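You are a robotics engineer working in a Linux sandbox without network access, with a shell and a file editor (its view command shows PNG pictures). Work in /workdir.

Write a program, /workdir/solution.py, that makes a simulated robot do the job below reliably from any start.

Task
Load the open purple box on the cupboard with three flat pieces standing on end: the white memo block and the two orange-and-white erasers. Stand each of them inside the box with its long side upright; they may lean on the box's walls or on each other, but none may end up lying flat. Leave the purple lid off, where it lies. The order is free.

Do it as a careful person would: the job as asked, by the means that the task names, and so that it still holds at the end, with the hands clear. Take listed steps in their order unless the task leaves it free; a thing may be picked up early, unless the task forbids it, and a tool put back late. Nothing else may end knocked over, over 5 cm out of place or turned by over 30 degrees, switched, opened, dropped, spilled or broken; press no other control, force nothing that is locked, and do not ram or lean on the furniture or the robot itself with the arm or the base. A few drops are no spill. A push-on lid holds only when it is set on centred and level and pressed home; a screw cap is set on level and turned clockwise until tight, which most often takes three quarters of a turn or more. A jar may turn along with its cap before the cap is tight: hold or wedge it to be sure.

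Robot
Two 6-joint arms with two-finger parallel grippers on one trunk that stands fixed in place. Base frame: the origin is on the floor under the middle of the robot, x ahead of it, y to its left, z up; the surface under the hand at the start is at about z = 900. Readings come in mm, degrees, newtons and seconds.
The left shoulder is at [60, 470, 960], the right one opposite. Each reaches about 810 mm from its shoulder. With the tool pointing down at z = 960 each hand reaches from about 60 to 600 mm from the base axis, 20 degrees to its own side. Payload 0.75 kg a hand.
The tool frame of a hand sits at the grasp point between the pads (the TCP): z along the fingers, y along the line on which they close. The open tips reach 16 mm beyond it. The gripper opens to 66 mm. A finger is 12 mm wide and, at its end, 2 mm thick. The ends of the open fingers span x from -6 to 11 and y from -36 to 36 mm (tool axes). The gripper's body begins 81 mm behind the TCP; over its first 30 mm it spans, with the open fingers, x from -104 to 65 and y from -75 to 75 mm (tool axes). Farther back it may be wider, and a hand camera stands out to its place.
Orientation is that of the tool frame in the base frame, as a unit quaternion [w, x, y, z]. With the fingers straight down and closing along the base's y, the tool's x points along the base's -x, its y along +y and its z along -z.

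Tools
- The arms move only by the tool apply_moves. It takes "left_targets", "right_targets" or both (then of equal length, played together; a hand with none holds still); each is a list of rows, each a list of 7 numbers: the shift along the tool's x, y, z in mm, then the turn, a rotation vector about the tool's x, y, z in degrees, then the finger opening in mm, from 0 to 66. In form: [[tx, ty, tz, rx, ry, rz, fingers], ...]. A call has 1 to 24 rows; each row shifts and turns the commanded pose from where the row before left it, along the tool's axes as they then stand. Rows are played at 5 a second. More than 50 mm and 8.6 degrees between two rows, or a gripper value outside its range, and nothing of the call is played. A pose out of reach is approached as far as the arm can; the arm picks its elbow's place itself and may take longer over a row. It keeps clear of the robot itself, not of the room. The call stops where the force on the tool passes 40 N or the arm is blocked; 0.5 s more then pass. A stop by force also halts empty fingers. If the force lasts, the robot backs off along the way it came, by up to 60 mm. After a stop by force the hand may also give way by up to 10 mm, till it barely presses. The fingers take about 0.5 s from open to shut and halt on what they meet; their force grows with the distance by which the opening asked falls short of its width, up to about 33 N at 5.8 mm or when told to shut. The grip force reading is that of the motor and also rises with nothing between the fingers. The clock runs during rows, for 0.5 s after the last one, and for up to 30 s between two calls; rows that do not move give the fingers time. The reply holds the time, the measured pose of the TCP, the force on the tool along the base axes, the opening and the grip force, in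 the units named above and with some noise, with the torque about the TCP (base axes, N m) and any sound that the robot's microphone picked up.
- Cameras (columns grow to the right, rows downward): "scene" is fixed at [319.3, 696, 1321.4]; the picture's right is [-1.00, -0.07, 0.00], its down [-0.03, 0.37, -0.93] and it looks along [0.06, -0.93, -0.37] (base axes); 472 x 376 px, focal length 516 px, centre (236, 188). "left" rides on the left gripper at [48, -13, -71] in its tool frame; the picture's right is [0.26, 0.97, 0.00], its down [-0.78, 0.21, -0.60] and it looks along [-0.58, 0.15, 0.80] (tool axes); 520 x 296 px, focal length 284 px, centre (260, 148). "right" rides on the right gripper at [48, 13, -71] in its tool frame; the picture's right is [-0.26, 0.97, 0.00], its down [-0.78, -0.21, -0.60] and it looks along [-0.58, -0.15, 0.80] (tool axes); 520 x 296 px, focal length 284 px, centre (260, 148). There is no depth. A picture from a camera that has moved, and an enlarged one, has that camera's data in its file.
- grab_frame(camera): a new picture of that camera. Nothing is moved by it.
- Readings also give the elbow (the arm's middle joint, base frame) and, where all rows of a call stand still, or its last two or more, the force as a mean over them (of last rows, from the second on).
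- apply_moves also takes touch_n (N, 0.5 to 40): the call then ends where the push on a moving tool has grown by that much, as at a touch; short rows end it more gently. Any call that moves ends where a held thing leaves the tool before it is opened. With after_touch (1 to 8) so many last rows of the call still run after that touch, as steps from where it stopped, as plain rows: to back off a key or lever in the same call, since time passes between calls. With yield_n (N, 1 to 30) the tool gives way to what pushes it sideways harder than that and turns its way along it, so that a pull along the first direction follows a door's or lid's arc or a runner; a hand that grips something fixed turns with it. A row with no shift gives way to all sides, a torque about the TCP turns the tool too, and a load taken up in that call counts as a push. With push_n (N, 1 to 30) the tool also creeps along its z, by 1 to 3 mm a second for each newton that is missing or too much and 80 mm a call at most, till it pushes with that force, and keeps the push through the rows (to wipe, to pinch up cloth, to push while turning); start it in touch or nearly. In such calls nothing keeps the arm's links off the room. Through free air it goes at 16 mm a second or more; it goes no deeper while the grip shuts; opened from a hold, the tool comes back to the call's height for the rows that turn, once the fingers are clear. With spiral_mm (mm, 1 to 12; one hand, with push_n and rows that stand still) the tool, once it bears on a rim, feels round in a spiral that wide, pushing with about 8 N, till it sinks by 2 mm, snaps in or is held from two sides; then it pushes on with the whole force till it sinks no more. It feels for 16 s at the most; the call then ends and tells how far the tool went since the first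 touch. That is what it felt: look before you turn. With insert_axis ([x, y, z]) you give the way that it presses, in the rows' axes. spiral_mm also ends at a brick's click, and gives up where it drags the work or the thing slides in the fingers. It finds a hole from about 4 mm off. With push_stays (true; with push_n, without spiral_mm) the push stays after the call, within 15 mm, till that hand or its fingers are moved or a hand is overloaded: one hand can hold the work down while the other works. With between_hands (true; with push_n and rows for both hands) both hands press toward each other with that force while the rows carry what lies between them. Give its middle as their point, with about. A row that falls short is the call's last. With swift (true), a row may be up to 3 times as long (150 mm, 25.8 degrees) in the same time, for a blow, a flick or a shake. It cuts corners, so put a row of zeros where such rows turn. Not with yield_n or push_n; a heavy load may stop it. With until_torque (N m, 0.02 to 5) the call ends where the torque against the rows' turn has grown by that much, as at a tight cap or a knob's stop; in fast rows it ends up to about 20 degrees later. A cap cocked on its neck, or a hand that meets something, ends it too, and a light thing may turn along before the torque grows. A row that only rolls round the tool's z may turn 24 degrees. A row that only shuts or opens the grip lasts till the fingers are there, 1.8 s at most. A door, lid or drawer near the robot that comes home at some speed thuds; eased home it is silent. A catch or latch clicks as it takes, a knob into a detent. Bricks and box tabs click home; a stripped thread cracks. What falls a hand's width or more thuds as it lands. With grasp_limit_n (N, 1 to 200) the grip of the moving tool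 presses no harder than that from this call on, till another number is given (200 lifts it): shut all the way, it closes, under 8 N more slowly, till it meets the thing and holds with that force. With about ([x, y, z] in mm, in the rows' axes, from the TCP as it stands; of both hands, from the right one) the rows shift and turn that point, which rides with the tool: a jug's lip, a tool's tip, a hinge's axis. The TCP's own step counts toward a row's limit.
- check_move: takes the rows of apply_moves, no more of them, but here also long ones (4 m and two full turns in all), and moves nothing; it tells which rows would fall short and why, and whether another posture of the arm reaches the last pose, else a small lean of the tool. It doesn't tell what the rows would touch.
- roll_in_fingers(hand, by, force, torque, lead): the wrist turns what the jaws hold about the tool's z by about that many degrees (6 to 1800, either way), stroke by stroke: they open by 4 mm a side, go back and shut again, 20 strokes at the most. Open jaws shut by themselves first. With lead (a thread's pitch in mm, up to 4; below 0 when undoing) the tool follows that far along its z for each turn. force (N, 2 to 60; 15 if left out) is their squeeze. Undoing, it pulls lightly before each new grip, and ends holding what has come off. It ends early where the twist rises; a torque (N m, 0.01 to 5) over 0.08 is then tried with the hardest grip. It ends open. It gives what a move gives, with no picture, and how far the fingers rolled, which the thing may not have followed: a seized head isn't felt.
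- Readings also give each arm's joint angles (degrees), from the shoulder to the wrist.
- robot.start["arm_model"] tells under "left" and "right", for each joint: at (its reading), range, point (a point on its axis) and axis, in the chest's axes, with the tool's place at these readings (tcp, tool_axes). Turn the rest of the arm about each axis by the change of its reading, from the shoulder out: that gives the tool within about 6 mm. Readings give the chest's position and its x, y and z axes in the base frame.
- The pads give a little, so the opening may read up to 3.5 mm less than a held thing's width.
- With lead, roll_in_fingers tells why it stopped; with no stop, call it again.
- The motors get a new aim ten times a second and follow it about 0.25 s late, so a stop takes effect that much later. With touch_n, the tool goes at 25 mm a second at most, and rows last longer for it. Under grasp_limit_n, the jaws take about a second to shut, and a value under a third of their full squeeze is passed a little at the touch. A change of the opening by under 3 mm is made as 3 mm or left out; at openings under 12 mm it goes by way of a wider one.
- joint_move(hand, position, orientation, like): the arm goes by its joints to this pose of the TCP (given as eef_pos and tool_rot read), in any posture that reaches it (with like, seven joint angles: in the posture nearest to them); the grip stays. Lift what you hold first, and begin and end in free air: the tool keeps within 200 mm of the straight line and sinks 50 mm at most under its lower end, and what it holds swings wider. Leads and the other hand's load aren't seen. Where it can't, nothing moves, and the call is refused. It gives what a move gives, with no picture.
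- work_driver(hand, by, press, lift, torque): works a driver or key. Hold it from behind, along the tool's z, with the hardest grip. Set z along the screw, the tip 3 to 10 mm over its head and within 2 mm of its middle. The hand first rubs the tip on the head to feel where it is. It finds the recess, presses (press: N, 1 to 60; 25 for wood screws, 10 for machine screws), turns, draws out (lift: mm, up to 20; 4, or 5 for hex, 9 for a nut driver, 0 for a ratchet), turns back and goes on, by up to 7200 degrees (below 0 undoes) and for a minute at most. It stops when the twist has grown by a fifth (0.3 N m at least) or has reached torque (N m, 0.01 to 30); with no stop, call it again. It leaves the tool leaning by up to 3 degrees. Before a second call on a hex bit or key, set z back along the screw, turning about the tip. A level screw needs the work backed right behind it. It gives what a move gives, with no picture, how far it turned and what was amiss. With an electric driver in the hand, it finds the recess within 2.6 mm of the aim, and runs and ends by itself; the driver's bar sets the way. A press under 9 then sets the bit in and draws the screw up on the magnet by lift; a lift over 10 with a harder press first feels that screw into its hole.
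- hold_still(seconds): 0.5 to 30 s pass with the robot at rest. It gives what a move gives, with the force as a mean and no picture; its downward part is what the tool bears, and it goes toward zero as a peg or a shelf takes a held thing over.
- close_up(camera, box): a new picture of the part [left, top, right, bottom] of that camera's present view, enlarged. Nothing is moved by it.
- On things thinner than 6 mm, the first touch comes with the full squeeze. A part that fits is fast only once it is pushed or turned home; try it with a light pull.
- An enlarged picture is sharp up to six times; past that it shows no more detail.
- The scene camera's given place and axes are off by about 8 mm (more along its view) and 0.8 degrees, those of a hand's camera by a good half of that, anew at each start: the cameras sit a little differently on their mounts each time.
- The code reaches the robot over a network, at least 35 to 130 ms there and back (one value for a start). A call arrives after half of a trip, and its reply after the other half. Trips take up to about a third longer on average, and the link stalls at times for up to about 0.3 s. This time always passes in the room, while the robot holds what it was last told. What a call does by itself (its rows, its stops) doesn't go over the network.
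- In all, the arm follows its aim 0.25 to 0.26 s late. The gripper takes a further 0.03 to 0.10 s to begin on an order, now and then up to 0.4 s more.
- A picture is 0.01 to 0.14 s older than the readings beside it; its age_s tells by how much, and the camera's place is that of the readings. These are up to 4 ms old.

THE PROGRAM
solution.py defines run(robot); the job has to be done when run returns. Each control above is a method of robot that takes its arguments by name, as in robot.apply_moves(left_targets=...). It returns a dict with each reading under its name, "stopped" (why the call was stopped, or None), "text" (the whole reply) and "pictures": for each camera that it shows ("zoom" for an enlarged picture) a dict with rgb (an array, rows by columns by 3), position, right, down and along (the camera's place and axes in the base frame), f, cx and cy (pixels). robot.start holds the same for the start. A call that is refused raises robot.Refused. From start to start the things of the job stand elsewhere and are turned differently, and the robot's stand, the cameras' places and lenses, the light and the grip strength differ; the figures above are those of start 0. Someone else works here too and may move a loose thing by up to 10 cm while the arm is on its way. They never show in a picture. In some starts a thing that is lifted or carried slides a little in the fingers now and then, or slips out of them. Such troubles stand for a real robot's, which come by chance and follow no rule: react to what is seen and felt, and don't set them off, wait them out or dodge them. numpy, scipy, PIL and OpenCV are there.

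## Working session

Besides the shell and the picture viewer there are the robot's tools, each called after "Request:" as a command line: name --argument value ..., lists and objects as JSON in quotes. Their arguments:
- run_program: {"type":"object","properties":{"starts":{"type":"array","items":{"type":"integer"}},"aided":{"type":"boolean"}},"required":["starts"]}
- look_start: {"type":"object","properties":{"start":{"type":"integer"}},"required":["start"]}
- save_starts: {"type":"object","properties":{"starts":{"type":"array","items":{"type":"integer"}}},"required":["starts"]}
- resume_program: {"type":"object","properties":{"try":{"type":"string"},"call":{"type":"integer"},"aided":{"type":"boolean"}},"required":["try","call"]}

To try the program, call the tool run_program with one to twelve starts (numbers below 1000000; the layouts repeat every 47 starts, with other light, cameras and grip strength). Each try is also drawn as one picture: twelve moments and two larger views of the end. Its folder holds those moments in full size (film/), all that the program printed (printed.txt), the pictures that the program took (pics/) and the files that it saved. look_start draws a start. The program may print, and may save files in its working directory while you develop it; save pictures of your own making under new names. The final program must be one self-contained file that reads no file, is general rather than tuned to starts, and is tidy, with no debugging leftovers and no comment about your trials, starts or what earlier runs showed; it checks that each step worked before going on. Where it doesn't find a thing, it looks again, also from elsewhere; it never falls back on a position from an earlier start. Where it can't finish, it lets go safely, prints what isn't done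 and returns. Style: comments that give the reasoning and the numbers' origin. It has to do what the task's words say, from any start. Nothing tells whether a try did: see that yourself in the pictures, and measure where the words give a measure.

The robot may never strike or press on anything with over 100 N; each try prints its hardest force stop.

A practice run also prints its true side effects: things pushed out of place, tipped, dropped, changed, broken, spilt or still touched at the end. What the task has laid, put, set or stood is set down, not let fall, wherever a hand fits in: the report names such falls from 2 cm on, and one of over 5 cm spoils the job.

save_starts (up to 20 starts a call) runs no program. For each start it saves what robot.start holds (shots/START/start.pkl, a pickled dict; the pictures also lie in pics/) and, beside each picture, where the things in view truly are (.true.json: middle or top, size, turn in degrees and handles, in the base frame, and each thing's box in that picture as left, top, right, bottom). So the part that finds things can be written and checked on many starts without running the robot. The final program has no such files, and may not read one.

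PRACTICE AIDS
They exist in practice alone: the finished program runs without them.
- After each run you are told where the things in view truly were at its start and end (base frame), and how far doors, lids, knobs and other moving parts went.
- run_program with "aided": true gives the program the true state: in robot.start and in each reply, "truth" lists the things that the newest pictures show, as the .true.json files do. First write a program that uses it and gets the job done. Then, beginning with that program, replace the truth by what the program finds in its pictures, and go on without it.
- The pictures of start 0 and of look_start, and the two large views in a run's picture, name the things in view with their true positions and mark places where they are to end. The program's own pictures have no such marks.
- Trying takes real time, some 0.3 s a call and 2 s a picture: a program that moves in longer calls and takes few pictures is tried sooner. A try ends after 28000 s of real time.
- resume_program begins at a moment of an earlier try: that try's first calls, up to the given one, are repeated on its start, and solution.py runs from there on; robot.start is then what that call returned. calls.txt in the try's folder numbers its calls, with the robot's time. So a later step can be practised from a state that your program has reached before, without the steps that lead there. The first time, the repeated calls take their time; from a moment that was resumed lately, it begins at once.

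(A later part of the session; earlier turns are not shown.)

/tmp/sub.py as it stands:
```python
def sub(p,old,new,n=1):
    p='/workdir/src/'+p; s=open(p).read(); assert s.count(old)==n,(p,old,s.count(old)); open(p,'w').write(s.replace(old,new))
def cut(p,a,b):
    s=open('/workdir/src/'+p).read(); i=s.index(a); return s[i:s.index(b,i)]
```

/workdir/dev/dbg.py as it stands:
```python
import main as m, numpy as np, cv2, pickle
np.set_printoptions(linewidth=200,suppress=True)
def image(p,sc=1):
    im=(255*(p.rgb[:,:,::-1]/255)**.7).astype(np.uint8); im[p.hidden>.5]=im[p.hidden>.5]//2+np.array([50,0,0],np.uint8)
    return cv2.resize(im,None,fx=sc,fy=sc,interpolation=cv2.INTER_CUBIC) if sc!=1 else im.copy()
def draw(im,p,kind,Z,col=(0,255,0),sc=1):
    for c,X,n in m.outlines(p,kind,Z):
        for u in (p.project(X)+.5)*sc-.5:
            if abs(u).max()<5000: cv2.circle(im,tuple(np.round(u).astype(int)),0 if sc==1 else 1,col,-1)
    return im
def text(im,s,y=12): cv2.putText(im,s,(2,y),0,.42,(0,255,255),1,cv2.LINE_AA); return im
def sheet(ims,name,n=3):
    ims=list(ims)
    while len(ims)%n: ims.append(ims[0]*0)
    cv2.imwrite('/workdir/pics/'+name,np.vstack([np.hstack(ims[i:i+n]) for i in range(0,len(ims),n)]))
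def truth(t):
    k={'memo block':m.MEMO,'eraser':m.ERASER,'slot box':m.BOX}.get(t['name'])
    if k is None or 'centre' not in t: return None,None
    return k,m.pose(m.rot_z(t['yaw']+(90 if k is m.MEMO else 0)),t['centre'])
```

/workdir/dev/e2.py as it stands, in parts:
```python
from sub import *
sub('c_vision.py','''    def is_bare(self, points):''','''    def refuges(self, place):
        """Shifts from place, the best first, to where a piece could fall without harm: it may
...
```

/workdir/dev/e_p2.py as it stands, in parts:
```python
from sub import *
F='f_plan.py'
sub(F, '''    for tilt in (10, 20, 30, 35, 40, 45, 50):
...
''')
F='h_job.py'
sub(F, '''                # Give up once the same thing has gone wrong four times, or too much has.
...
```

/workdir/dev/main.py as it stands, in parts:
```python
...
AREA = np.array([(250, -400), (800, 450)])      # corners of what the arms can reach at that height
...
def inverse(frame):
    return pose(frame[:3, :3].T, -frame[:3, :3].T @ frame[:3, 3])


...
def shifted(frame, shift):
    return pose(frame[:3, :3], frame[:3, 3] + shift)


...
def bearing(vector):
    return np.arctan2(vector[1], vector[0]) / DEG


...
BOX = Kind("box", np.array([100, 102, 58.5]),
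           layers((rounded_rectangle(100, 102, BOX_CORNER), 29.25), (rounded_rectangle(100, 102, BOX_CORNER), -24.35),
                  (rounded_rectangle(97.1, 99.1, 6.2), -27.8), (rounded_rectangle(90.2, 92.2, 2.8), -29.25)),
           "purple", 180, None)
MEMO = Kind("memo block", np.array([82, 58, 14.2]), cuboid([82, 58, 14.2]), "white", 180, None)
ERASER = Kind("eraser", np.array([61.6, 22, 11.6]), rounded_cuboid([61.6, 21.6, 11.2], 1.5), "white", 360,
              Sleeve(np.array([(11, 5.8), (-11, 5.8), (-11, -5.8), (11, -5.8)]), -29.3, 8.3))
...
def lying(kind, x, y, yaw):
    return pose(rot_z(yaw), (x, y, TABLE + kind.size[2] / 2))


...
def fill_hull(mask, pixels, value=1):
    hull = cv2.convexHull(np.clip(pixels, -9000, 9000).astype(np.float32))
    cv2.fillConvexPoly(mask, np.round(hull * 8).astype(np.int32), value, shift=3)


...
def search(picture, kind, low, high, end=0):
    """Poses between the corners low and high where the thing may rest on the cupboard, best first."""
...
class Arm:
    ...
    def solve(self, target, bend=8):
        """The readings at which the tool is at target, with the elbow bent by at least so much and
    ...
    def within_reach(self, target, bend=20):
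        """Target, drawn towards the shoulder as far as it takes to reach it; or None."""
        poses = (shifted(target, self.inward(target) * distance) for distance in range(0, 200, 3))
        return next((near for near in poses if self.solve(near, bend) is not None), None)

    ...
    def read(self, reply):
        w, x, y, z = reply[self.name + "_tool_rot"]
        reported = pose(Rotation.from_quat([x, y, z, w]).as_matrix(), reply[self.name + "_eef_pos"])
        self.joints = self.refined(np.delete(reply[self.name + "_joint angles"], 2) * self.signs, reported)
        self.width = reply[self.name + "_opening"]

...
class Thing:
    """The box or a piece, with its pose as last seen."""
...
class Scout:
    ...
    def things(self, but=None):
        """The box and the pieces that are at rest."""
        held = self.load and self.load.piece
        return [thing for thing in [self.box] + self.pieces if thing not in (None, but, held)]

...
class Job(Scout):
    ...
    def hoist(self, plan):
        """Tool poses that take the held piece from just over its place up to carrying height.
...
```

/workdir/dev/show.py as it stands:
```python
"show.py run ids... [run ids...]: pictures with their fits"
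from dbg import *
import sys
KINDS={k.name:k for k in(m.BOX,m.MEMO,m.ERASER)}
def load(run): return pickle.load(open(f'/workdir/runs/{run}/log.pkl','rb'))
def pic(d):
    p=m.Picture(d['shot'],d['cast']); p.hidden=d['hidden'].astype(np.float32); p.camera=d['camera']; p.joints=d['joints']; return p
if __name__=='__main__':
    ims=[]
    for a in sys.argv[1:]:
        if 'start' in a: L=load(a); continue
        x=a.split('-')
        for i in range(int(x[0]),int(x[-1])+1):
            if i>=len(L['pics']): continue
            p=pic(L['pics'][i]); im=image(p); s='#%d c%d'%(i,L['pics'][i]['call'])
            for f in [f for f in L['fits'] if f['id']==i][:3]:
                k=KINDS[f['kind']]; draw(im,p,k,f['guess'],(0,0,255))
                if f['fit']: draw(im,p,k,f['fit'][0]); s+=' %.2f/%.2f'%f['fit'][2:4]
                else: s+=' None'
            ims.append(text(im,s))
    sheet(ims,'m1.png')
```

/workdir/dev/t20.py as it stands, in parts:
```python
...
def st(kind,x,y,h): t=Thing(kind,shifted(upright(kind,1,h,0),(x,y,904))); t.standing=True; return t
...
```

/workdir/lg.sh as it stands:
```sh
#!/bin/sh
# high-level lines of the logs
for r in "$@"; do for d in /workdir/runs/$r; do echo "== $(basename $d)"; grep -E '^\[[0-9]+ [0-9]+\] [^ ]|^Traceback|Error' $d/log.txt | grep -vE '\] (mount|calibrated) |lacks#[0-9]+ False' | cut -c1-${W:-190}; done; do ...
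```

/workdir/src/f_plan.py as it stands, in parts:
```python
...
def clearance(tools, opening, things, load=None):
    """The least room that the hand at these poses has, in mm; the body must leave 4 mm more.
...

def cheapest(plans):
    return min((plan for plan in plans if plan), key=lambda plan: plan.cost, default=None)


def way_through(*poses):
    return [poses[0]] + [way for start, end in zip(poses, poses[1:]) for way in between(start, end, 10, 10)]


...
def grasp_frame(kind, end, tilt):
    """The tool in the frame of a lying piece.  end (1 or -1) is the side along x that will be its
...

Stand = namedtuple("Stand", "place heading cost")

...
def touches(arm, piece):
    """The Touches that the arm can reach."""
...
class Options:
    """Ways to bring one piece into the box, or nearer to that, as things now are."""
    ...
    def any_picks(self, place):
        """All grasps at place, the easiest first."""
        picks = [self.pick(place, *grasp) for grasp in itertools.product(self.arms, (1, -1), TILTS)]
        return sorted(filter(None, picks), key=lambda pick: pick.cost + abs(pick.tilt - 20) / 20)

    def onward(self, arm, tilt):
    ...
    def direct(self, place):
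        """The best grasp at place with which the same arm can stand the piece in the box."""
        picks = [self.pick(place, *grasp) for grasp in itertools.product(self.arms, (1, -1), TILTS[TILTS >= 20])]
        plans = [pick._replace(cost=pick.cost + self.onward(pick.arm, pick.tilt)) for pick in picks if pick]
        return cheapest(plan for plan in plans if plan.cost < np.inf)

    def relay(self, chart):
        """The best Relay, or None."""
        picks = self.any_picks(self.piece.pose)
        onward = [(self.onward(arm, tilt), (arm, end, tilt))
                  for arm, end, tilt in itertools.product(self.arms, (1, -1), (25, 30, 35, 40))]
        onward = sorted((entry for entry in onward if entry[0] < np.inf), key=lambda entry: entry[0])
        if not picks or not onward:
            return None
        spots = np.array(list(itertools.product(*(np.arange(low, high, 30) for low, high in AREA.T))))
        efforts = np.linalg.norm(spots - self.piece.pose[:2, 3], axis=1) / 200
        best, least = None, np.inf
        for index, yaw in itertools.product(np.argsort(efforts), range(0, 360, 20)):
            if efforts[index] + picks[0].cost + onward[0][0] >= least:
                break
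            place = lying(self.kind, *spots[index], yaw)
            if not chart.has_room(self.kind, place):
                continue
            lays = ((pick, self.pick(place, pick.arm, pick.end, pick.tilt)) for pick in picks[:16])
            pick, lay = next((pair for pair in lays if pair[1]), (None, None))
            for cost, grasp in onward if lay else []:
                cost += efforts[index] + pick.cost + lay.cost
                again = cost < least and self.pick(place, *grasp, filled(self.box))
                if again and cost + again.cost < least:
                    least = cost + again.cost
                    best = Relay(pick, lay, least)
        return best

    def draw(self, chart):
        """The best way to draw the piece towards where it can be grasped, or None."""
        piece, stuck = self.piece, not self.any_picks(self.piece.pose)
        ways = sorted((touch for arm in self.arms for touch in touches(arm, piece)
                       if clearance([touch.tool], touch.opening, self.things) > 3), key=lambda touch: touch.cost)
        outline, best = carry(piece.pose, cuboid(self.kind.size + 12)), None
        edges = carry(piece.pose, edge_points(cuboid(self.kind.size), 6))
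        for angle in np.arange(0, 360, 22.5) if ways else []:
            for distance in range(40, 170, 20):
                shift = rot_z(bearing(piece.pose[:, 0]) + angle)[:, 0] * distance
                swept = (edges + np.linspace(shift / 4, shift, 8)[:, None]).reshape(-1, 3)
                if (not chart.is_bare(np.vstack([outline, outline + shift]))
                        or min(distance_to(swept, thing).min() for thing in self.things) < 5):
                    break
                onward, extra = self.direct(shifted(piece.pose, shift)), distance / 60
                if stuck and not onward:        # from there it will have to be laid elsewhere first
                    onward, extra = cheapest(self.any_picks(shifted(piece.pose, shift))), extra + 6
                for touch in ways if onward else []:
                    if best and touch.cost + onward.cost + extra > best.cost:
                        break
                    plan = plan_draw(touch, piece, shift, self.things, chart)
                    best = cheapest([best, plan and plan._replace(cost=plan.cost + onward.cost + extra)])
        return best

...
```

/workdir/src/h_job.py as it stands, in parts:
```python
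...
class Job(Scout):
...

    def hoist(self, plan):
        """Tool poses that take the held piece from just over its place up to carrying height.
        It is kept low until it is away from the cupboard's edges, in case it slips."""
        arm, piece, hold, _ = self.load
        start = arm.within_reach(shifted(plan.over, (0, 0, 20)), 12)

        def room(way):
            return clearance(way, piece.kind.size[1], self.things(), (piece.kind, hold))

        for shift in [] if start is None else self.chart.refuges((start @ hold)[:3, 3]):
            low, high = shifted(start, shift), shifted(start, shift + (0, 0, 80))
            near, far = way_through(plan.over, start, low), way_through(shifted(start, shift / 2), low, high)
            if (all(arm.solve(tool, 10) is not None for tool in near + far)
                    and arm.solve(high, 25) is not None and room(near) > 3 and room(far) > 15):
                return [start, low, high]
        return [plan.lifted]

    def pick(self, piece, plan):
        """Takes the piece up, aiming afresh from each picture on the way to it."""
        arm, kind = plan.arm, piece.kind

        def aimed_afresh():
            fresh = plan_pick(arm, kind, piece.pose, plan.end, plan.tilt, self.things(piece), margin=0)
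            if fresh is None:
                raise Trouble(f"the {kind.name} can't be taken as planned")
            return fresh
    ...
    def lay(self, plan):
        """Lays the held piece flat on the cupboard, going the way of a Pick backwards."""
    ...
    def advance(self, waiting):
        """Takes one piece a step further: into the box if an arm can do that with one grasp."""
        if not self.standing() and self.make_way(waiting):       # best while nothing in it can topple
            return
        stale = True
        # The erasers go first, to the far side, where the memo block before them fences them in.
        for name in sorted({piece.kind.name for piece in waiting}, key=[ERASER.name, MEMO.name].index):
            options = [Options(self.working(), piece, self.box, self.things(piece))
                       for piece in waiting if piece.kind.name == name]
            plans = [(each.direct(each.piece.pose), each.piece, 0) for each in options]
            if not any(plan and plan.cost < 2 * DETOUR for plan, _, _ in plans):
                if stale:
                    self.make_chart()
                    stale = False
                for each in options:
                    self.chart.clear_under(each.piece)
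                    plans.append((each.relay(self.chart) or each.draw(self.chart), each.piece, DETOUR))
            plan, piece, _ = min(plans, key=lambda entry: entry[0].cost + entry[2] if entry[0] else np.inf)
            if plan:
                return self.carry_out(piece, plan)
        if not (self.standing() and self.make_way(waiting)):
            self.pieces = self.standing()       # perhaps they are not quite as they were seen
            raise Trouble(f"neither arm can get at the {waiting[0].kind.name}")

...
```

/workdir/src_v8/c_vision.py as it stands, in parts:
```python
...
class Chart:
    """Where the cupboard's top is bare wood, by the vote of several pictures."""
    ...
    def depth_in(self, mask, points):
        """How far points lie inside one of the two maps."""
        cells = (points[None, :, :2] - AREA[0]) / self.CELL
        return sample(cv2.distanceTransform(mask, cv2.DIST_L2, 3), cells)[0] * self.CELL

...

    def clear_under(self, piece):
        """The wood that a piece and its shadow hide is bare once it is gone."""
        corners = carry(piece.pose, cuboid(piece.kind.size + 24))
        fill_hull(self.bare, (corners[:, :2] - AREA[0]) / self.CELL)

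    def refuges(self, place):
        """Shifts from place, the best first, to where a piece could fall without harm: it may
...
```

```bash
cd /workdir; W=190 ./lg.sh '051_start361' | head -90
```

```text
== 051_start361
[154 144] PICK eraser left -1 32.5 cost 0.3
[169 180] hoist [[488.0, 362.0, 957.0], [508.0, 322.0, 957.0], [508.0, 322.0, 1037.0]] 0.0s
[180 196] hold#72 False 0.20/0.61 [0. 0. 0. 0. 0. 0.] at [ 427.   173.3 1022.2] yaw -12.6 tilt 86.6 w 21.3 m[712,212,907] t0; e[458,165,1030] t141; e[402,-38,906] t0;
[186 200] hold#76 False 0.35/0.39 [0. 0. 0. 0. 0. 0.] at [ 489.4  159.7 1002.6] yaw -3.0 tilt 86.4 w 21.3 m[712,212,907] t0; e[522,152,1012] t141; e[402,-38,906] t0;
[187 203] TROUBLE in put there is no way into the box with the eraser as it is held
[187 203] RECOVER m[712,212,907] t0; e[457,161,1032] t141; e[402,-38,906] t0;
[189 205] LAY [484.5 359.1 919.7]
[189 205] hoist [[488.0, 362.0, 957.0], [508.0, 322.0, 957.0], [508.0, 322.0, 1037.0]] 0.0s
[194 212] hold#78 False 0.36/0.28 [0. 0. 0. 0. 0. 0.] at [ 487.4  305.7 1025.8] yaw 39.8 tilt 0.8 w 20.9 m[712,212,907] t0; e[499,309,998] t51; e[402,-38,906] t0;
[202 225] lowered [ 0.5  1.2  3.6 -0.4 -0.8  0.2]
[202 225] let go [465.2 342.9 910. ] yaw 40.1 tilt 0.9 q [71. 96.]
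[211 236] PICK eraser left -1 37.5 cost 0.2
[226 279] hoist [[487.0, 361.0, 958.0], [487.0, 341.0, 958.0], [487.0, 341.0, 1038.0]] 0.1s
[244 297] LOOK FAILED #98 box
[252 308] lowered [ 2.5 -1.7  1.1 -0.1 -1.  -0.3]
[252 308] let go [508.2 183.5 935.7] yaw -11.2 tilt 87.5 q [107.  28.]
[261 318] PUT done m[712,212,907] t0; e[512,182,935] t90; e[402,-38,906] t0;
[261 318] PICK eraser left 1 42.5 cost 4.6
[280 346] hoist [[397.0, 9.0, 1037.0]] 0.1s
[283 349] hold#113 False 0.29/0.41 [0. 0. 0. 0. 0. 0.] at [ 377.6  -11.3 1025.5] yaw -131.1 tilt 0.7 w 22.0 m[712,212,907] t0; e[512,182,935] t90; e[385,25,949] t83;
[283 349] TROUBLE in pick the eraser does not sit in the fingers as it was taken
[283 349] RECOVER m[712,212,907] t0; e[512,182,935] t90; e[385,25,949] t83;
[285 352] STOP time_s: 352.0
[285 352] TROUBLE in send the left arm stopped in row 1 (left hand): the held thing left the tool; the commanded pose is now the measured one
[285 352] RECOVER m[712,212,907] t0; e[512,182,935] t90; e[-12,454,6] t180;
[431 548] PICK memo block left -1 32.5 cost -1.9
[448 568] hoist [[678.0, 236.0, 959.0], [598.0, 236.0, 959.0], [598.0, 236.0, 1039.0]] 0.0s
[449 569] STOP time_s: 568.8
[449 569] TROUBLE in send the left arm stopped in row 1 (left hand): the held thing left the tool; the commanded pose is now the measured one
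[449 569] RECOVER m[709,215,907] t0; e[512,182,935] t90; e[-12,454,6] t180;
[597 763] PICK memo block left -1 32.5 cost -2.0
[616 784] hoist [[675.0, 239.0, 960.0], [595.0, 239.0, 960.0], [595.0, 239.0, 1040.0]] 0.0s
[618 786] STOP time_s: 786.2
[618 786] TROUBLE in send the left arm stopped in row 1 (left hand): the held thing left the tool; the commanded pose is now the measured one
[618 786] RECOVER m[696,225,907] t0; e[512,182,935] t90; e[-12,454,6] t180;
[766 970] PICK memo block left -1 32.5 cost -2.0
[783 991] hoist [[663.0, 249.0, 960.0], [603.0, 249.0, 960.0], [603.0, 249.0, 1040.0]] 0.0s
[785 993] STOP time_s: 992.7
[785 993] TROUBLE in send the left arm stopped in row 1 (left hand): the held thing left the tool; the commanded pose is now the measured one
[785 993] RECOVER m[685,234,907] t0; e[512,182,935] t90; e[-12,454,6] t180;
[933 1190] PICK memo block left -1 32.5 cost -2.0
[950 1212] hoist [[652.0, 258.0, 960.0], [612.0, 258.0, 960.0], [612.0, 258.0, 1040.0]] 0.0s
[974 1237] lowered [ 0.6 -0.7 -0.5 -0.6 -0.2  0. ]
[974 1237] let go [464.7 138.9 944.7] yaw -105.8 tilt 88.5 q [90. 63.]
[983 1246] PUT done m[469,138,945] t90; e[512,182,935] t90; e[-12,454,6] t180;
[1127 1439] RECOVER m[469,138,945] t90; e[512,182,935] t90; e[-12,454,6] t180;
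[1271 1633] RECOVER m[469,138,945] t90; e[512,182,935] t90; e[-12,454,6] t180;
[1415 1826] RECOVER m[469,138,945] t90; e[512,182,935] t90; e[-12,454,6] t180;
[1559 2020] RECOVER m[469,138,945] t90; e[512,182,935] t90; e[-12,454,6] t180;
[1703 2214] RECOVER m[469,138,945] t90; e[512,182,935] t90; e[-12,454,6] t180;
[1847 2408] RECOVER m[469,138,945] t90; e[512,182,935] t90; e[-12,454,6] t180;
```

View /workdir/runs/051_start361/film.png

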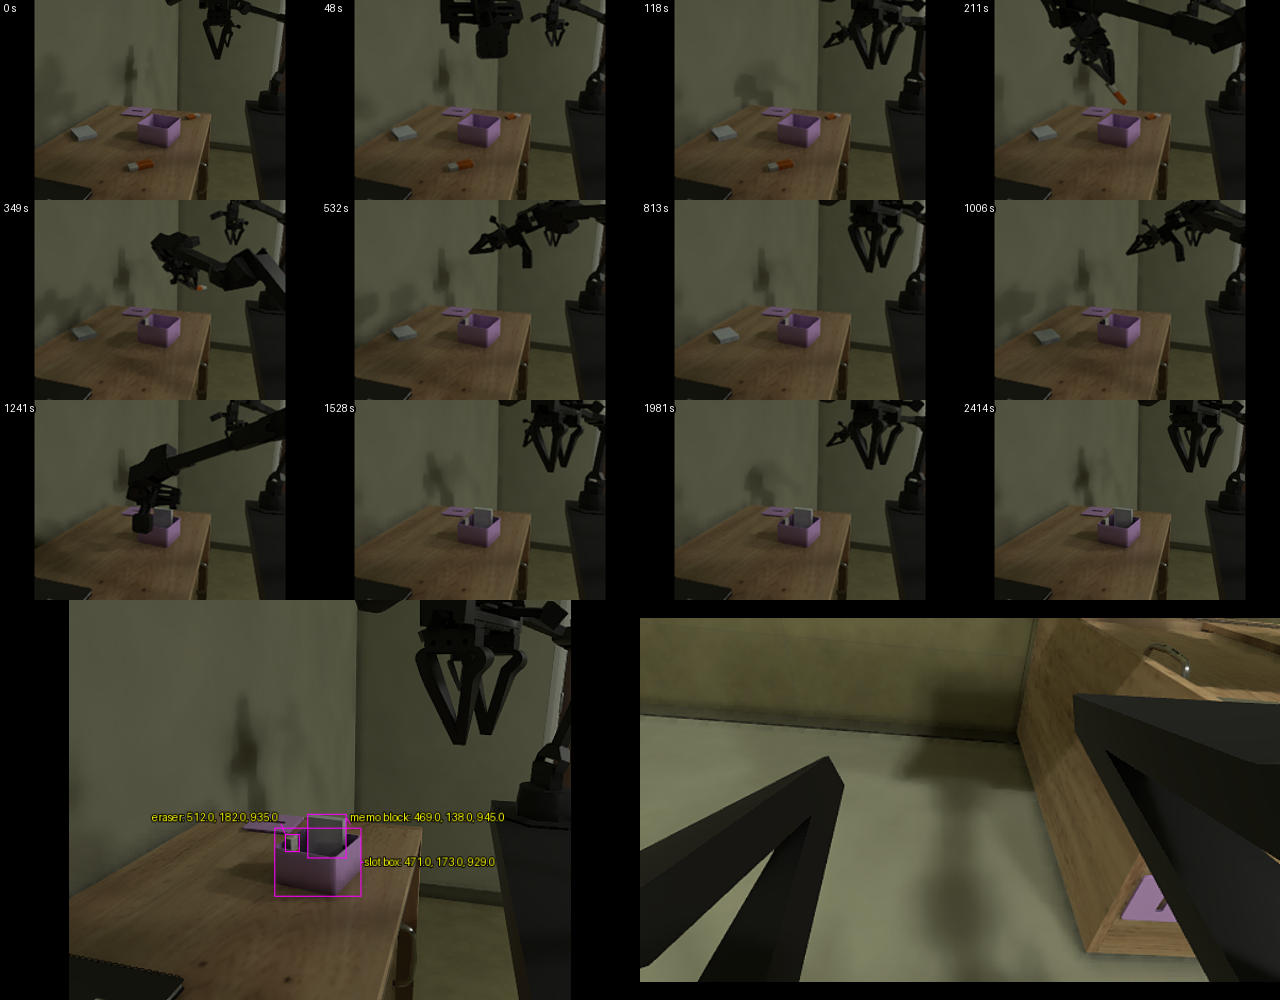

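```bash
cd /workdir; awk -F'[][ ]' '$2>=261 && $2<=286' runs/051_start361/log.txt | cut -c1-230; ls runs/051_start361/*.png; cd dev; python3 show.py 051_start361 108 109 110 111 112 113
```

```text
[261 318]  standing#103 True eras 0.81/1.00 [508.1 182.7 934.5] lean 2
[261 318] PUT done m[712,212,907] t0; e[512,182,935] t90; e[402,-38,906] t0;
[261 318] PICK eraser left 1 42.5 cost 4.6
[262 328]   move left [ 418.7  200.3 1060. ] err [-1.4  0.3 -1.5  0.2  0.2  0.2] q [-49.  -5. 110.  45.  43. 118.] F [2.2, 0.5, -8.9]
[264 332]   jump left [ 400.9   56.1 1060.7] q [-36.  39.  40. -44. 100.  90.] dq [ 0.  -0.1 -0.1  0.2 -0.1  0.2]
[265 333]   move left [431.6  32.9 980.9] err [ 2.4 -0.2  0.7 -0.3 -0.7 -0.3] q [-36.  52.  32. -43.  97.  93.] F [-24.1, 15.5, -4.3]
[266 335]   grip left 38.0 38.0 0.0
[268 335]  seen#105 left eraser 0.79/1.00 spot 4 dc 4.6 [399.  -36.8 906.3] yaw -131.3 tilt 0.6 d [ 0.4 -0.5  0.5]
[269 338]   move left [421.4 -11.3 937.1] err [-1.7  0.3  0.5  0.2 -0.5 -0.2] q [-40.  60.  24. -44.  94.  90.] F [6.0, -4.5, 5.1]
[269 338]   settle left [-1.7  0.3  0.5  0.2 -0.5 -0.2]
[271 338]  seen#107 left eraser 0.80/1.00 spot 4 dc 2.9 [399.  -36.4 906.3] yaw -131.0 tilt 0.4 d [-0.1  0.3  0. ]
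[272 340]   move left [417.6 -15.  919.7] err [ 0.9 -0.7  2.6 -0.3  0.1  0.3] q [-40.  60.  28. -44.  90.  92.] F [19.9, -16.3, -1.4]
[273 341]   move left [415.3 -13.  924.7] err [ 2.  -0.1 -0.7  0.1 -0.1  0.3] q [-40.  58.  31. -44.  90.  93.] F [28.2, -22.3, 0.4]
[274 342]   move left [417.6 -15.  919.7] err [-0.1 -0.3 -1.4  0.   0.2  0.2] q [-40.  60.  29. -44.  90.  93.] F [-23.4, 20.3, -2.2]
[274 342]   settle left [-0.1 -0.3 -1.4  0.   0.2  0.2]
[276 342]  seen#109 left eraser 0.75/0.99 spot 4 dc 16.0 [398.1 -37.1 905.8] yaw -129.5 tilt 0.7 d [-0.9 -0.6 -0.6]
[277 344]   grip left 0 20.9 26.1
[279 344]  hold#111 True 0.52/0.63 [ 0.4 -0.7 -0.2  1.   0.3  1.4] at [397.7 -36.2 905.7] yaw -132.9 tilt 0.4 w 20.9 m[712,212,907] t0; e[512,182,935] t90; e[402,-39,906] t0;
[280 346]   move left [419.5 -10.8 936.7] err [-0.7  0.5 -1.8  0.3  0.2 -0.2] q [-40.  57.  32. -44.  90.  92.] F [28.4, -24.4, 0.7]
[280 346] hoist [[397.0, 9.0, 1037.0]] 0.1s
[281 349]   move left [ 396.6    8.5 1036.7] err [-0.9  1.1  1.4  0.1  0.   0.1] q [-40.  46.  33. -44.  96.  85.] F [-1.0, -0.6, -8.9]
[283 349] hold#113 False 0.29/0.41 [0. 0. 0. 0. 0. 0.] at [ 377.6  -11.3 1025.5] yaw -131.1 tilt 0.7 w 22.0 m[712,212,907] t0; e[512,182,935] t90; e[385,25,949] t83;
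[283 349] TROUBLE in pick the eraser does not sit in the fingers as it was taken
[283 349] RECOVER m[712,212,907] t0; e[512,182,935] t90; e[385,25,949] t83;
[285 352] STOP time_s: 352.0
[285 352]   text stopped in row 1 (left hand): the held thing left the tool; the commanded pose is now the measured one
[285 352] TROUBLE in send the left arm stopped in row 1 (left hand): the held thing left the tool; the commanded pose is now the measured one
[285 352] RECOVER m[712,212,907] t0; e[512,182,935] t90; e[-12,454,6] t180;
[286 353]   move left [ 394.8   10.2 1060. ] err [-2.9  0.7 14.9 -1.8 -1.3 -0.4] q [-40.  45.  27. -45.  99.  83.] F [-22.3, 18.4, -10.1]
runs/051_start361/chart154.png
runs/051_start361/film.png
```

View /workdir/pics/m1.png

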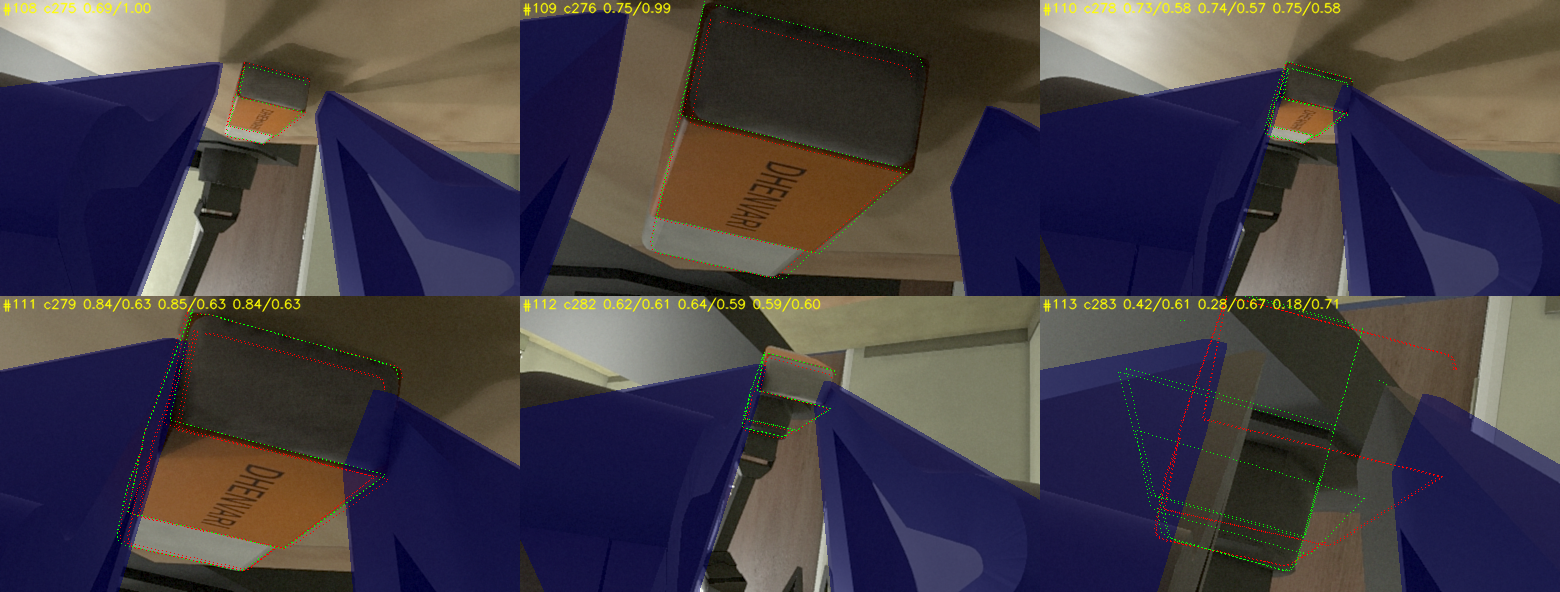

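```bash
cd /workdir; cat > dev/t31.py <<'EOF'
"all slips in the logs: where the tool was, where the piece ended"
import glob,re,numpy as np,collections
rows=[]; picks=collections.Counter(); hoists=collections.Counter()
for f in sorted(glob.glob('/workdir/runs/0*/log.txt')):
    run=f.split('/')[3]; L=open(f).read().split('\n'); last=None; phase=''; kind=''; hoist=''; head=''
    for i,l in enumerate(L):
        m=re.search(r'PICK (\w+)',l)
        if m: kind=m.group(1)[0]; phase='pick'; picks[run[:3]]+=1; n=0
        m=re.search(r'  (move|swing|jump) \w+ \[([^\]]*)\]',l)
        if m: last=np.array(m.group(2).split(),float)
        if ' hoist ' in l: hoist=l.split('hoist')[1]; hoists[hoist.count('[')-1]+=1; phase='hoist%d'%(hoist.count('[')-1)
        if '  swing' in l: phase='swung'
        if 'TROUBLE' in l and ('left the tool' in l or 'not in the fingers' in l):
            r=next((x for x in L[i:i+3] if 'RECOVER' in x),'')
            P=[np.array(x.split(','),float) for x in re.findall(kind+r'\[([-\d,]+)\]',r)]
            P=[p for p in P if abs(p[2]-935)>3 or True]
            print(run,kind,phase,last,[p.astype(int).tolist() for p in P],'FLOOR' if any(p[2]<500 for p in P) else '')
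print(sum(picks.values()),hoists)
EOF
python3 dev/t31.py
```

```text
011_start0 m pick [459.9  52.9 939.9] [[439, 73, 907]] 
020_start16 e pick [ 519.6 -161.6  937.1] [[376, -69, 906], [497, -192, 906]] 
020_start16 e pick [ 463.  -198.7  936.8] [[376, -69, 906], [426, -228, 906]] 
020_start16 m pick [433.8  64.1 939.8] [[381, 24, 907]] 
023_start0 m pick [456.5  55.5 939.9] [[465, 41, 907]] 
023_start0 m pick [443.9  72.  940. ] [[435, 78, 907]] 
026_start64 e pick [ 471. -241.  937.] [[506, 168, 906], [691, -420, 6]] FLOOR
027_start64 e pick [ 400.4 -196.3  920. ] [[506, 168, 906], [400, -220, 906]] 
029_start22 e hoist3 [ 395.5 -220.4  937.1] [] 
029_start22 m hoist1 [487.1 166.5 939.6] [] 
029_start23 e hoist3 [325.5  44.3 958. ] [] 
029_start23 e hoist3 [4.171e+02 9.000e-01 9.575e+02] [] 
029_start24 e hoist1 [443.7  82.1 936.3] [] 
029_start26 m hoist3 [636.9 228.6 939.3] [] 
030_start148 m pick [439.2 169.9 919.8] [] 
030_start152 e hoist3 [356.7 -19.2 957.2] [] 
031_start160 e hoist3 [325.6  87.5 957.8] [] 
031_start161 m pick [552.7 262.4 919.6] [] 
031_start163 e pick [ 393.8 -278.7  919.7] [] 
031_start163 e hoist3 [ 349.9 -244.8  956.9] [] 
031_start163 e hoist3 [ 334.3 -232.1  956.6] [] 
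031_start163 e hoist3 [ 327.1 -225.5  956.5] [] 
031_start165 e hoist3 [ 459.4 -163.4  957.4] [] 
039_start141 e swung [528.1 -89.8 970.5] [[564, -88, 935], [521, -118, 910]] 
039_start141 m swung [ 531.  -106.9  988.8] [[565, -124, 940]] 
039_start71 e hoist3 [ 460.4 -162.4  937.2] [[526, 123, 906], [456, -139, 906]] 
040_start151 e hoist3 [379.6 -16.1 957.3] [] 
040_start151 e hoist3 [391.5 -62.4 936.8] [] 
040_start151 m hoist3 [606.8 268.5 959.3] [] 
040_start151 m pick [609.1 268.1 919.3] [] 
040_start165 e hoist3 [ 459.4 -123.1  957.3] [] 
040_start168 e hoist3 [371.3 161.6 956.7] [] 
040_start168 e hoist3 [400.  168.3 937.5] [] 
040_start168 e hoist3 [389.4 169.8 937.5] [] 
040_start168 m hoist1 [426.1 238.8 939.9] [] 
041_start141 e hoist3 [324.9 133.1 936.4] [[348, 142, 906], [429, -72, 906]] 
041_start141 e hoist1 [408.6 -51.  936.8] [[561, -81, 935], [417, -71, 906]] 
042_start239 m hoist3 [670.8 181.5 960.3] [] 
042_start245 e hoist3 [414.3 106.4 956.9] [] 
042_start245 e hoist1 [448.8 158.  937. ] [] 
042_start245 e hoist1 [448.5 171.4 936.9] [] 
042_start245 m hoist3 [601.6 270.2 958.8] [] 
043_start257 e hoist3 [ 457.9 -222.3  957.7] [] 
043_start257 e pick [ 497.2 -268.6  919.2] [] 
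044_start288 e hoist3 [334.1  20.6 937.6] [] 
044_start288 e hoist3 [334.1  20.6 937.6] [] 
044_start293 e pick [359.2 -14.9 920. ] [] 
047_start328 e hoist3 [384.9 -96.5 937.6] [[549, -57, 906], [393, -79, 906]] 
050_start422 e hoist3 [ 424.7 -135.6  957.1] [[549, -57, 906], [432, -128, 906]] 
050_start46 m pick [ 655.6 -277.4  920.1] [[664, -252, 907]] 
051_start353 e hoist3 [ 458.8 -161.7  956.9] [[526, 123, 906], [453, -140, 906]] 
051_start353 e hoist3 [ 459.9 -128.5  957.2] [[526, 123, 906], [423, -158, 906]] 
051_start361 e hoist1 [ 396.6    8.5 1036.7] [[512, 182, 935], [-12, 454, 6]] FLOOR
051_start361 m hoist3 [678.5 235.9 939.4] [[709, 215, 907]] 
051_start361 m hoist3 [675.1 239.  959.8] [[696, 225, 907]] 
051_start361 m hoist3 [662.6 249.1 959.7] [[685, 234, 907]] 
051_start44 m hoist1 [530.3 115.1 938.9] [[486, 147, 907]] 
568 Counter({3: 327, 1: 161})
```

```bash
cd /workdir; cat > dev/t32.py <<'EOF'
"how far inside the top's edge a piece is when it is lifted high"
import glob,re,sys,cv2,numpy as np
sys.path.insert(0,'/workdir/dev')
from main import *
out=[]
for f in sorted(glob.glob('/workdir/runs/0[345]*/log.txt')):
    d=f[:-8]; run=f.split('/')[3]; C=sorted(glob.glob(d+'/chart*.png'),key=lambda s:int(re.findall(r'\d+',s)[-1]))
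    if not C: continue
    bare=(cv2.imread(C[0],0)>0).astype(np.uint8); _,lab=cv2.connectedComponents(bare); top=np.zeros_like(bare)
    fill_hull(top,np.argwhere(lab==np.bincount(lab[lab>0]).argmax())[:,::-1]); D=cv2.distanceTransform(top,cv2.DIST_L2,3)*3
    dep=lambda p:D[int((p[1]-AREA[0][1])/3),int((p[0]-AREA[0][0])/3)]
    pick=None
    for l in open(f):
        m=re.search(r'PICK (.*)',l)
        if m: pick=m.group(1)
        m=re.search(r'  move \w+ \[([^\]]*)\]',l)
        if m: last=np.array(m.group(1).split(),float)
        m=re.search(r'hold#.* at \[([^\]]*)\]',l)
        if m: piece=np.array(m.group(1).split(),float); off=piece-last
        if ' hoist [' in l and pick:
            H=np.array(eval(l.split('hoist ')[1].rsplit(' ',1)[0])); hp=H[-1]+off
            out.append((dep(hp),dep(piece),len(H),run,pick,piece[:2].round())); pick=None
out.sort(key=lambda r:r[0])
print(len(out),np.percentile([r[0] for r in out],[5,10,25,50]))
for r in out[:60]: print('%3.0f from %3.0f n%d'%r[:3],*r[3:])
EOF
python3 dev/t32.py
```

```text
357 [121.66131287 126.05999756 146.11499023 151.84510803]
 43 from  63 n1 051_start361 eraser left 1 42.5 cost 4.6 [398. -36.]
 70 from  56 n3 050_start375 eraser right 1 32.5 cost 1.3 [483.   2.]
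 74 from  58 n3 047_start375 eraser right 1 32.5 cost 0.2 [486.   4.]
 93 from  74 n3 047_start375 memo block right 1 32.5 cost 2.6 [ 735. -208.]
 93 from  78 n3 050_start375 memo block right 1 32.5 cost 3.6 [ 735. -211.]
 97 from  81 n3 047_start328 memo block right 1 32.5 cost 2.7 [ 736. -210.]
 97 from  78 n1 047_start46 memo block right 1 32.5 cost 7.0 [ 737. -206.]
 97 from  81 n3 050_start46 memo block right 1 32.5 cost 3.6 [ 735. -208.]
 99 from  81 n3 050_start422 memo block right 1 32.5 cost 3.5 [ 733. -209.]
106 from 126 n1 040_start168 memo block left 1 35 cost 1.3 [417. 263.]
106 from  49 n3 033_start194 eraser left -1 35 cost 0.6 [340. -76.]
106 from  23 n3 051_start44 eraser right 1 32.5 cost 3.2 [ 315. -170.]
106 from  46 n3 043_start257 eraser right 1 35 cost 0.2 [ 376. -263.]
110 from  94 n3 050_start422 memo block right 1 35.0 cost 0.1 [ 674. -247.]
115 from 120 n1 041_start141 memo block right 1 35 cost -0.8 [ 415. -182.]
118 from  70 n3 047_start46 eraser right 1 30.0 cost 1.2 [486.   7.]
119 from  94 n3 050_start375 memo block right 1 32.5 cost -0.9 [ 672. -250.]
120 from 126 n1 041_start141 eraser right -1 35 cost 0.6 [423. -70.]
122 from  97 n3 050_start46 memo block right 1 32.5 cost -2.4 [ 672. -250.]
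123 from  49 n3 030_start147 eraser left -1 35 cost 0.3 [339. -10.]
123 from  32 n3 031_start163 eraser right -1 40 cost 0.2 [ 363. -254.]
123 from  83 n3 031_start163 eraser right 1 35 cost 0.2 [ 416. -192.]
123 from  49 n3 041_start147 eraser left -1 35 cost 0.2 [338. -11.]
123 from  49 n3 042_start241 eraser left -1 35 cost 0.4 [339. -10.]
123 from 135 n1 039_start141 eraser left -1 25 cost 0.0 [432. -71.]
123 from 122 n1 040_start168 memo block left 1 30 cost 3.7 [412. 272.]
126 from 138 n1 030_start141 eraser left -1 25 cost 0.0 [433. -69.]
126 from 138 n1 030_start141 eraser right -1 35 cost 0.7 [434. -70.]
126 from  46 n3 030_start148 eraser left -1 35 cost 0.2 [334. 136.]
126 from 126 n1 031_start168 memo block left 1 30 cost 1.2 [417. 264.]
126 from 135 n1 033_start188 eraser left -1 25 cost 0.0 [433. -69.]
126 from 138 n1 033_start188 eraser right -1 35 cost 0.6 [435. -71.]
126 from 135 n1 041_start141 eraser left -1 25 cost 0.0 [433. -71.]
126 from 138 n1 041_start141 eraser right -1 35 cost 0.6 [434. -72.]
126 from 135 n1 042_start235 eraser left -1 25 cost 0.0 [433. -70.]
126 from  37 n3 042_start244 eraser right 1 20 cost 0.0 [ 506. -183.]
126 from 135 n1 044_start282 eraser left -1 25 cost 0.0 [433. -70.]
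126 from  52 n3 044_start288 eraser left -1 35 cost 0.5 [340. -10.]
126 from  49 n3 051_start335 eraser left -1 32.5 cost 0.2 [340. -11.]
126 from  58 n3 047_start328 eraser right 1 30.0 cost 1.1 [433. -54.]
126 from 127 n1 050_start422 eraser right 1 30.0 cost 0.9 [486.   0.]
129 from  37 n3 030_start150 eraser right 1 20 cost 0.0 [ 507. -181.]
129 from 138 n1 039_start141 eraser right -1 35 cost 0.1 [434. -70.]
129 from  54 n3 041_start141 eraser right 1 40 cost 0.9 [349. 145.]
129 from 138 n1 042_start235 eraser right -1 35 cost 0.2 [436. -72.]
129 from 138 n1 044_start282 eraser right -1 35 cost 0.3 [435. -74.]
129 from 118 n3 051_start361 eraser left -1 37.5 cost 0.2 [463. 339.]
132 from 115 n3 040_start151 eraser right -1 35 cost 2.2 [407. -32.]
132 from  72 n3 042_start242 eraser left 1 35 cost 0.2 [363.   9.]
132 from  60 n3 044_start282 eraser right 1 40 cost 1.1 [352. 145.]
132 from  72 n3 044_start289 eraser left 1 35 cost 0.2 [363.   8.]
132 from  57 n3 051_start332 eraser right 1 32.5 cost 1.7 [353. -54.]
135 from  60 n3 030_start141 eraser right 1 40 cost 1.2 [355. 147.]
135 from  57 n3 030_start144 eraser right 1 35 cost 1.6 [354. -54.]
135 from  43 n3 030_start148 eraser left 1 35 cost 0.6 [334. 137.]
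135 from  23 n3 031_start163 eraser right -1 40 cost 0.2 [ 354. -246.]
135 from  60 n3 040_start141 eraser right 1 40 cost 1.1 [355. 148.]
135 from  63 n3 041_start141 eraser right 1 40 cost 1.2 [357. 148.]
135 from  83 n3 044_start291 eraser right 1 20 cost 0.0 [ 534. -133.]
135 from  57 n3 042_start238 eraser right 1 35 cost 1.6 [353. -56.]
```

```bash
cd /workdir/dev; cp -r ../src ../src_v9; cat > /tmp/ed.py <<'EOF'
import sys; sys.path.insert(0,'/workdir/dev')
from sub import *
sub('h_job.py',cut('h_job.py','    def hoist(self, plan):','    def pick(self, piece, plan):'),'''    def hoist(self, plan):
        return plan_hoist(plan, self.load.piece.kind, self.load.hold, self.things(), self.chart)

''')
sub('f_plan.py','''Stand = namedtuple("Stand"''','''def plan_hoist(pick, kind, hold, things, chart):
    """Tool poses that take a held piece from just over its place up to carrying height.
    It is kept low until it is away from the cupboard's edges, in case it slips."""
    arm = pick.arm
    start = arm.within_reach(shifted(pick.over, (0, 0, 20)), 12)

    def room(way):
        return clearance(way, kind.size[1], things, (kind, hold))

    for shift in [] if start is None else chart.refuges((start @ hold)[:3, 3]):
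        low, high = shifted(start, shift), shifted(start, shift + (0, 0, 80))
        near, far = way_through(pick.over, start, low), way_through(shifted(start, shift / 2), low, high)
        if (all(arm.solve(tool, 10) is not None for tool in near + far)
                and arm.solve(high, 25) is not None and room(near) > 3 and room(far) > 15):
            return [start, low, high]
    return [pick.lifted]


Stand = namedtuple("Stand"''')
sub('c_vision.py','''    def clear_under(self, piece):''','''    def brink(self, points):
        """A cost for having a piece high over these points, from where a slip could send it over an edge."""
        return np.maximum(0, 110 - self.depth_in(self.top, points)) / 8

    def clear_under(self, piece):''')
sub('f_plan.py','''        return sorted(filter(None, picks), key=lambda pick: pick.cost + abs(pick.tilt - 20) / 20)
''','''        return by_cost(pick._replace(cost=pick.cost + abs(pick.tilt - 20) / 20) for pick in picks if pick)

    def wary(self, pick, chart):
        """The Pick with the cost counted in of lifting the piece where it has to be lifted."""
        hold = inverse(grasp_frame(self.kind, pick.end, pick.tilt))
        high = plan_hoist(pick, self.kind, hold, self.things, chart)[-1] @ hold
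        return pick._replace(cost=pick.cost + chart.brink(high[None, :3, 3])[0])
''')
sub('f_plan.py','''def cheapest(plans):
    return min((plan for plan in plans if plan), key=lambda plan: plan.cost, default=None)
''','''def by_cost(plans):
    return sorted(filter(None, plans), key=lambda plan: plan.cost)


def cheapest(plans):
    return next(iter(by_cost(plans)), None)
''')
sub('f_plan.py','''        picks = self.any_picks(self.piece.pose)
        onward = [''','''        picks = by_cost(self.wary(pick, chart) for pick in self.any_picks(self.piece.pose)[:16])
        onward = [''')
sub('f_plan.py','''for pick in picks[:16])''','''for pick in picks)''')
sub('f_plan.py','''axis=1) / 200
''','''axis=1) / 200 + chart.brink(spots)
''')
sub('f_plan.py','''        ways = sorted((touch for arm in self.arms for touch in touches(arm, piece)
                       if clearance([touch.tool], touch.opening, self.things) > 3), key=lambda touch: touch.cost)
''','''        ways = by_cost(touch for arm in self.arms for touch in touches(arm, piece)
                       if clearance([touch.tool], touch.opening, self.things) > 3)
''')
sub('f_plan.py','''                onward, extra = self.direct(shifted(piece.pose, shift)), distance / 60
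                if stuck and not onward:        # from there it will have to be laid elsewhere first
                    onward, extra = cheapest(self.any_picks(shifted(piece.pose, shift))), extra + 6
''','''                place = shifted(piece.pose, shift)
                onward, extra = self.direct(place), distance / 60 + chart.brink(place[None, :3, 3])[0]
                if stuck and not onward:        # from there it will have to be laid elsewhere first
                    onward, extra = cheapest(self.any_picks(place)), extra + 6
''')
sub('h_job.py','''            plans = [(each.direct(each.piece.pose), each.piece, 0) for each in options]
''','''            directs = [each.direct(each.piece.pose) for each in options]
            plans = [(pick and each.wary(pick, self.chart), each.piece, 0) for each, pick in zip(options, directs)]
''')
EOF
python3 /tmp/ed.py; cd ..; ./build.sh; awk 'length>120' src/*.py; cd dev; cat > t33.py <<'EOF'
from t28 import *
import cv2
def chart_of(f):
    c=Chart.__new__(Chart); c.bare=(cv2.imread(f,0)>0).astype(np.uint8); _,lab=cv2.connectedComponents(c.bare); c.top=np.zeros_like(c.bare)
    fill_hull(c.top,np.argwhere(lab==np.bincount(lab[lab>0]).argmax())[:,::-1]); return c
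if __name__=='__main__':
    chart=chart_of('../runs/051_start361/chart154.png')
    box=Thing(BOX,lying(BOX,468,173,-10)); e=Thing(ERASER,lying(ERASER,399,-37,-131)); things=[box,st(ERASER,508,183,-10),Thing(MEMO,lying(MEMO,709,212,-38))]
    o=Options(arms,e,box,things); t0=time.time(); d=o.direct(e.pose); print(d.arm.name,d.tilt,d.cost,o.wary(d,chart).cost,time.time()-t0)
    chart.clear_under(e); r=o.relay(chart); print(r.pick.arm.name,r.pick.tilt,r.pick.cost,r.lay.grasp[:3,3],bearing(r.lay.grasp[:,2]),r.cost,time.time()-t0)
EOF
python3 t33.py
```

```text
left 42.5 4.316510133108212 12.806549958547665 7.07757830619812
right 20.0 0.0 [436.78798509 -10.         919.57906121] -1.4033418597069752e-14 1.0164247737138736 13.40329885482788
```

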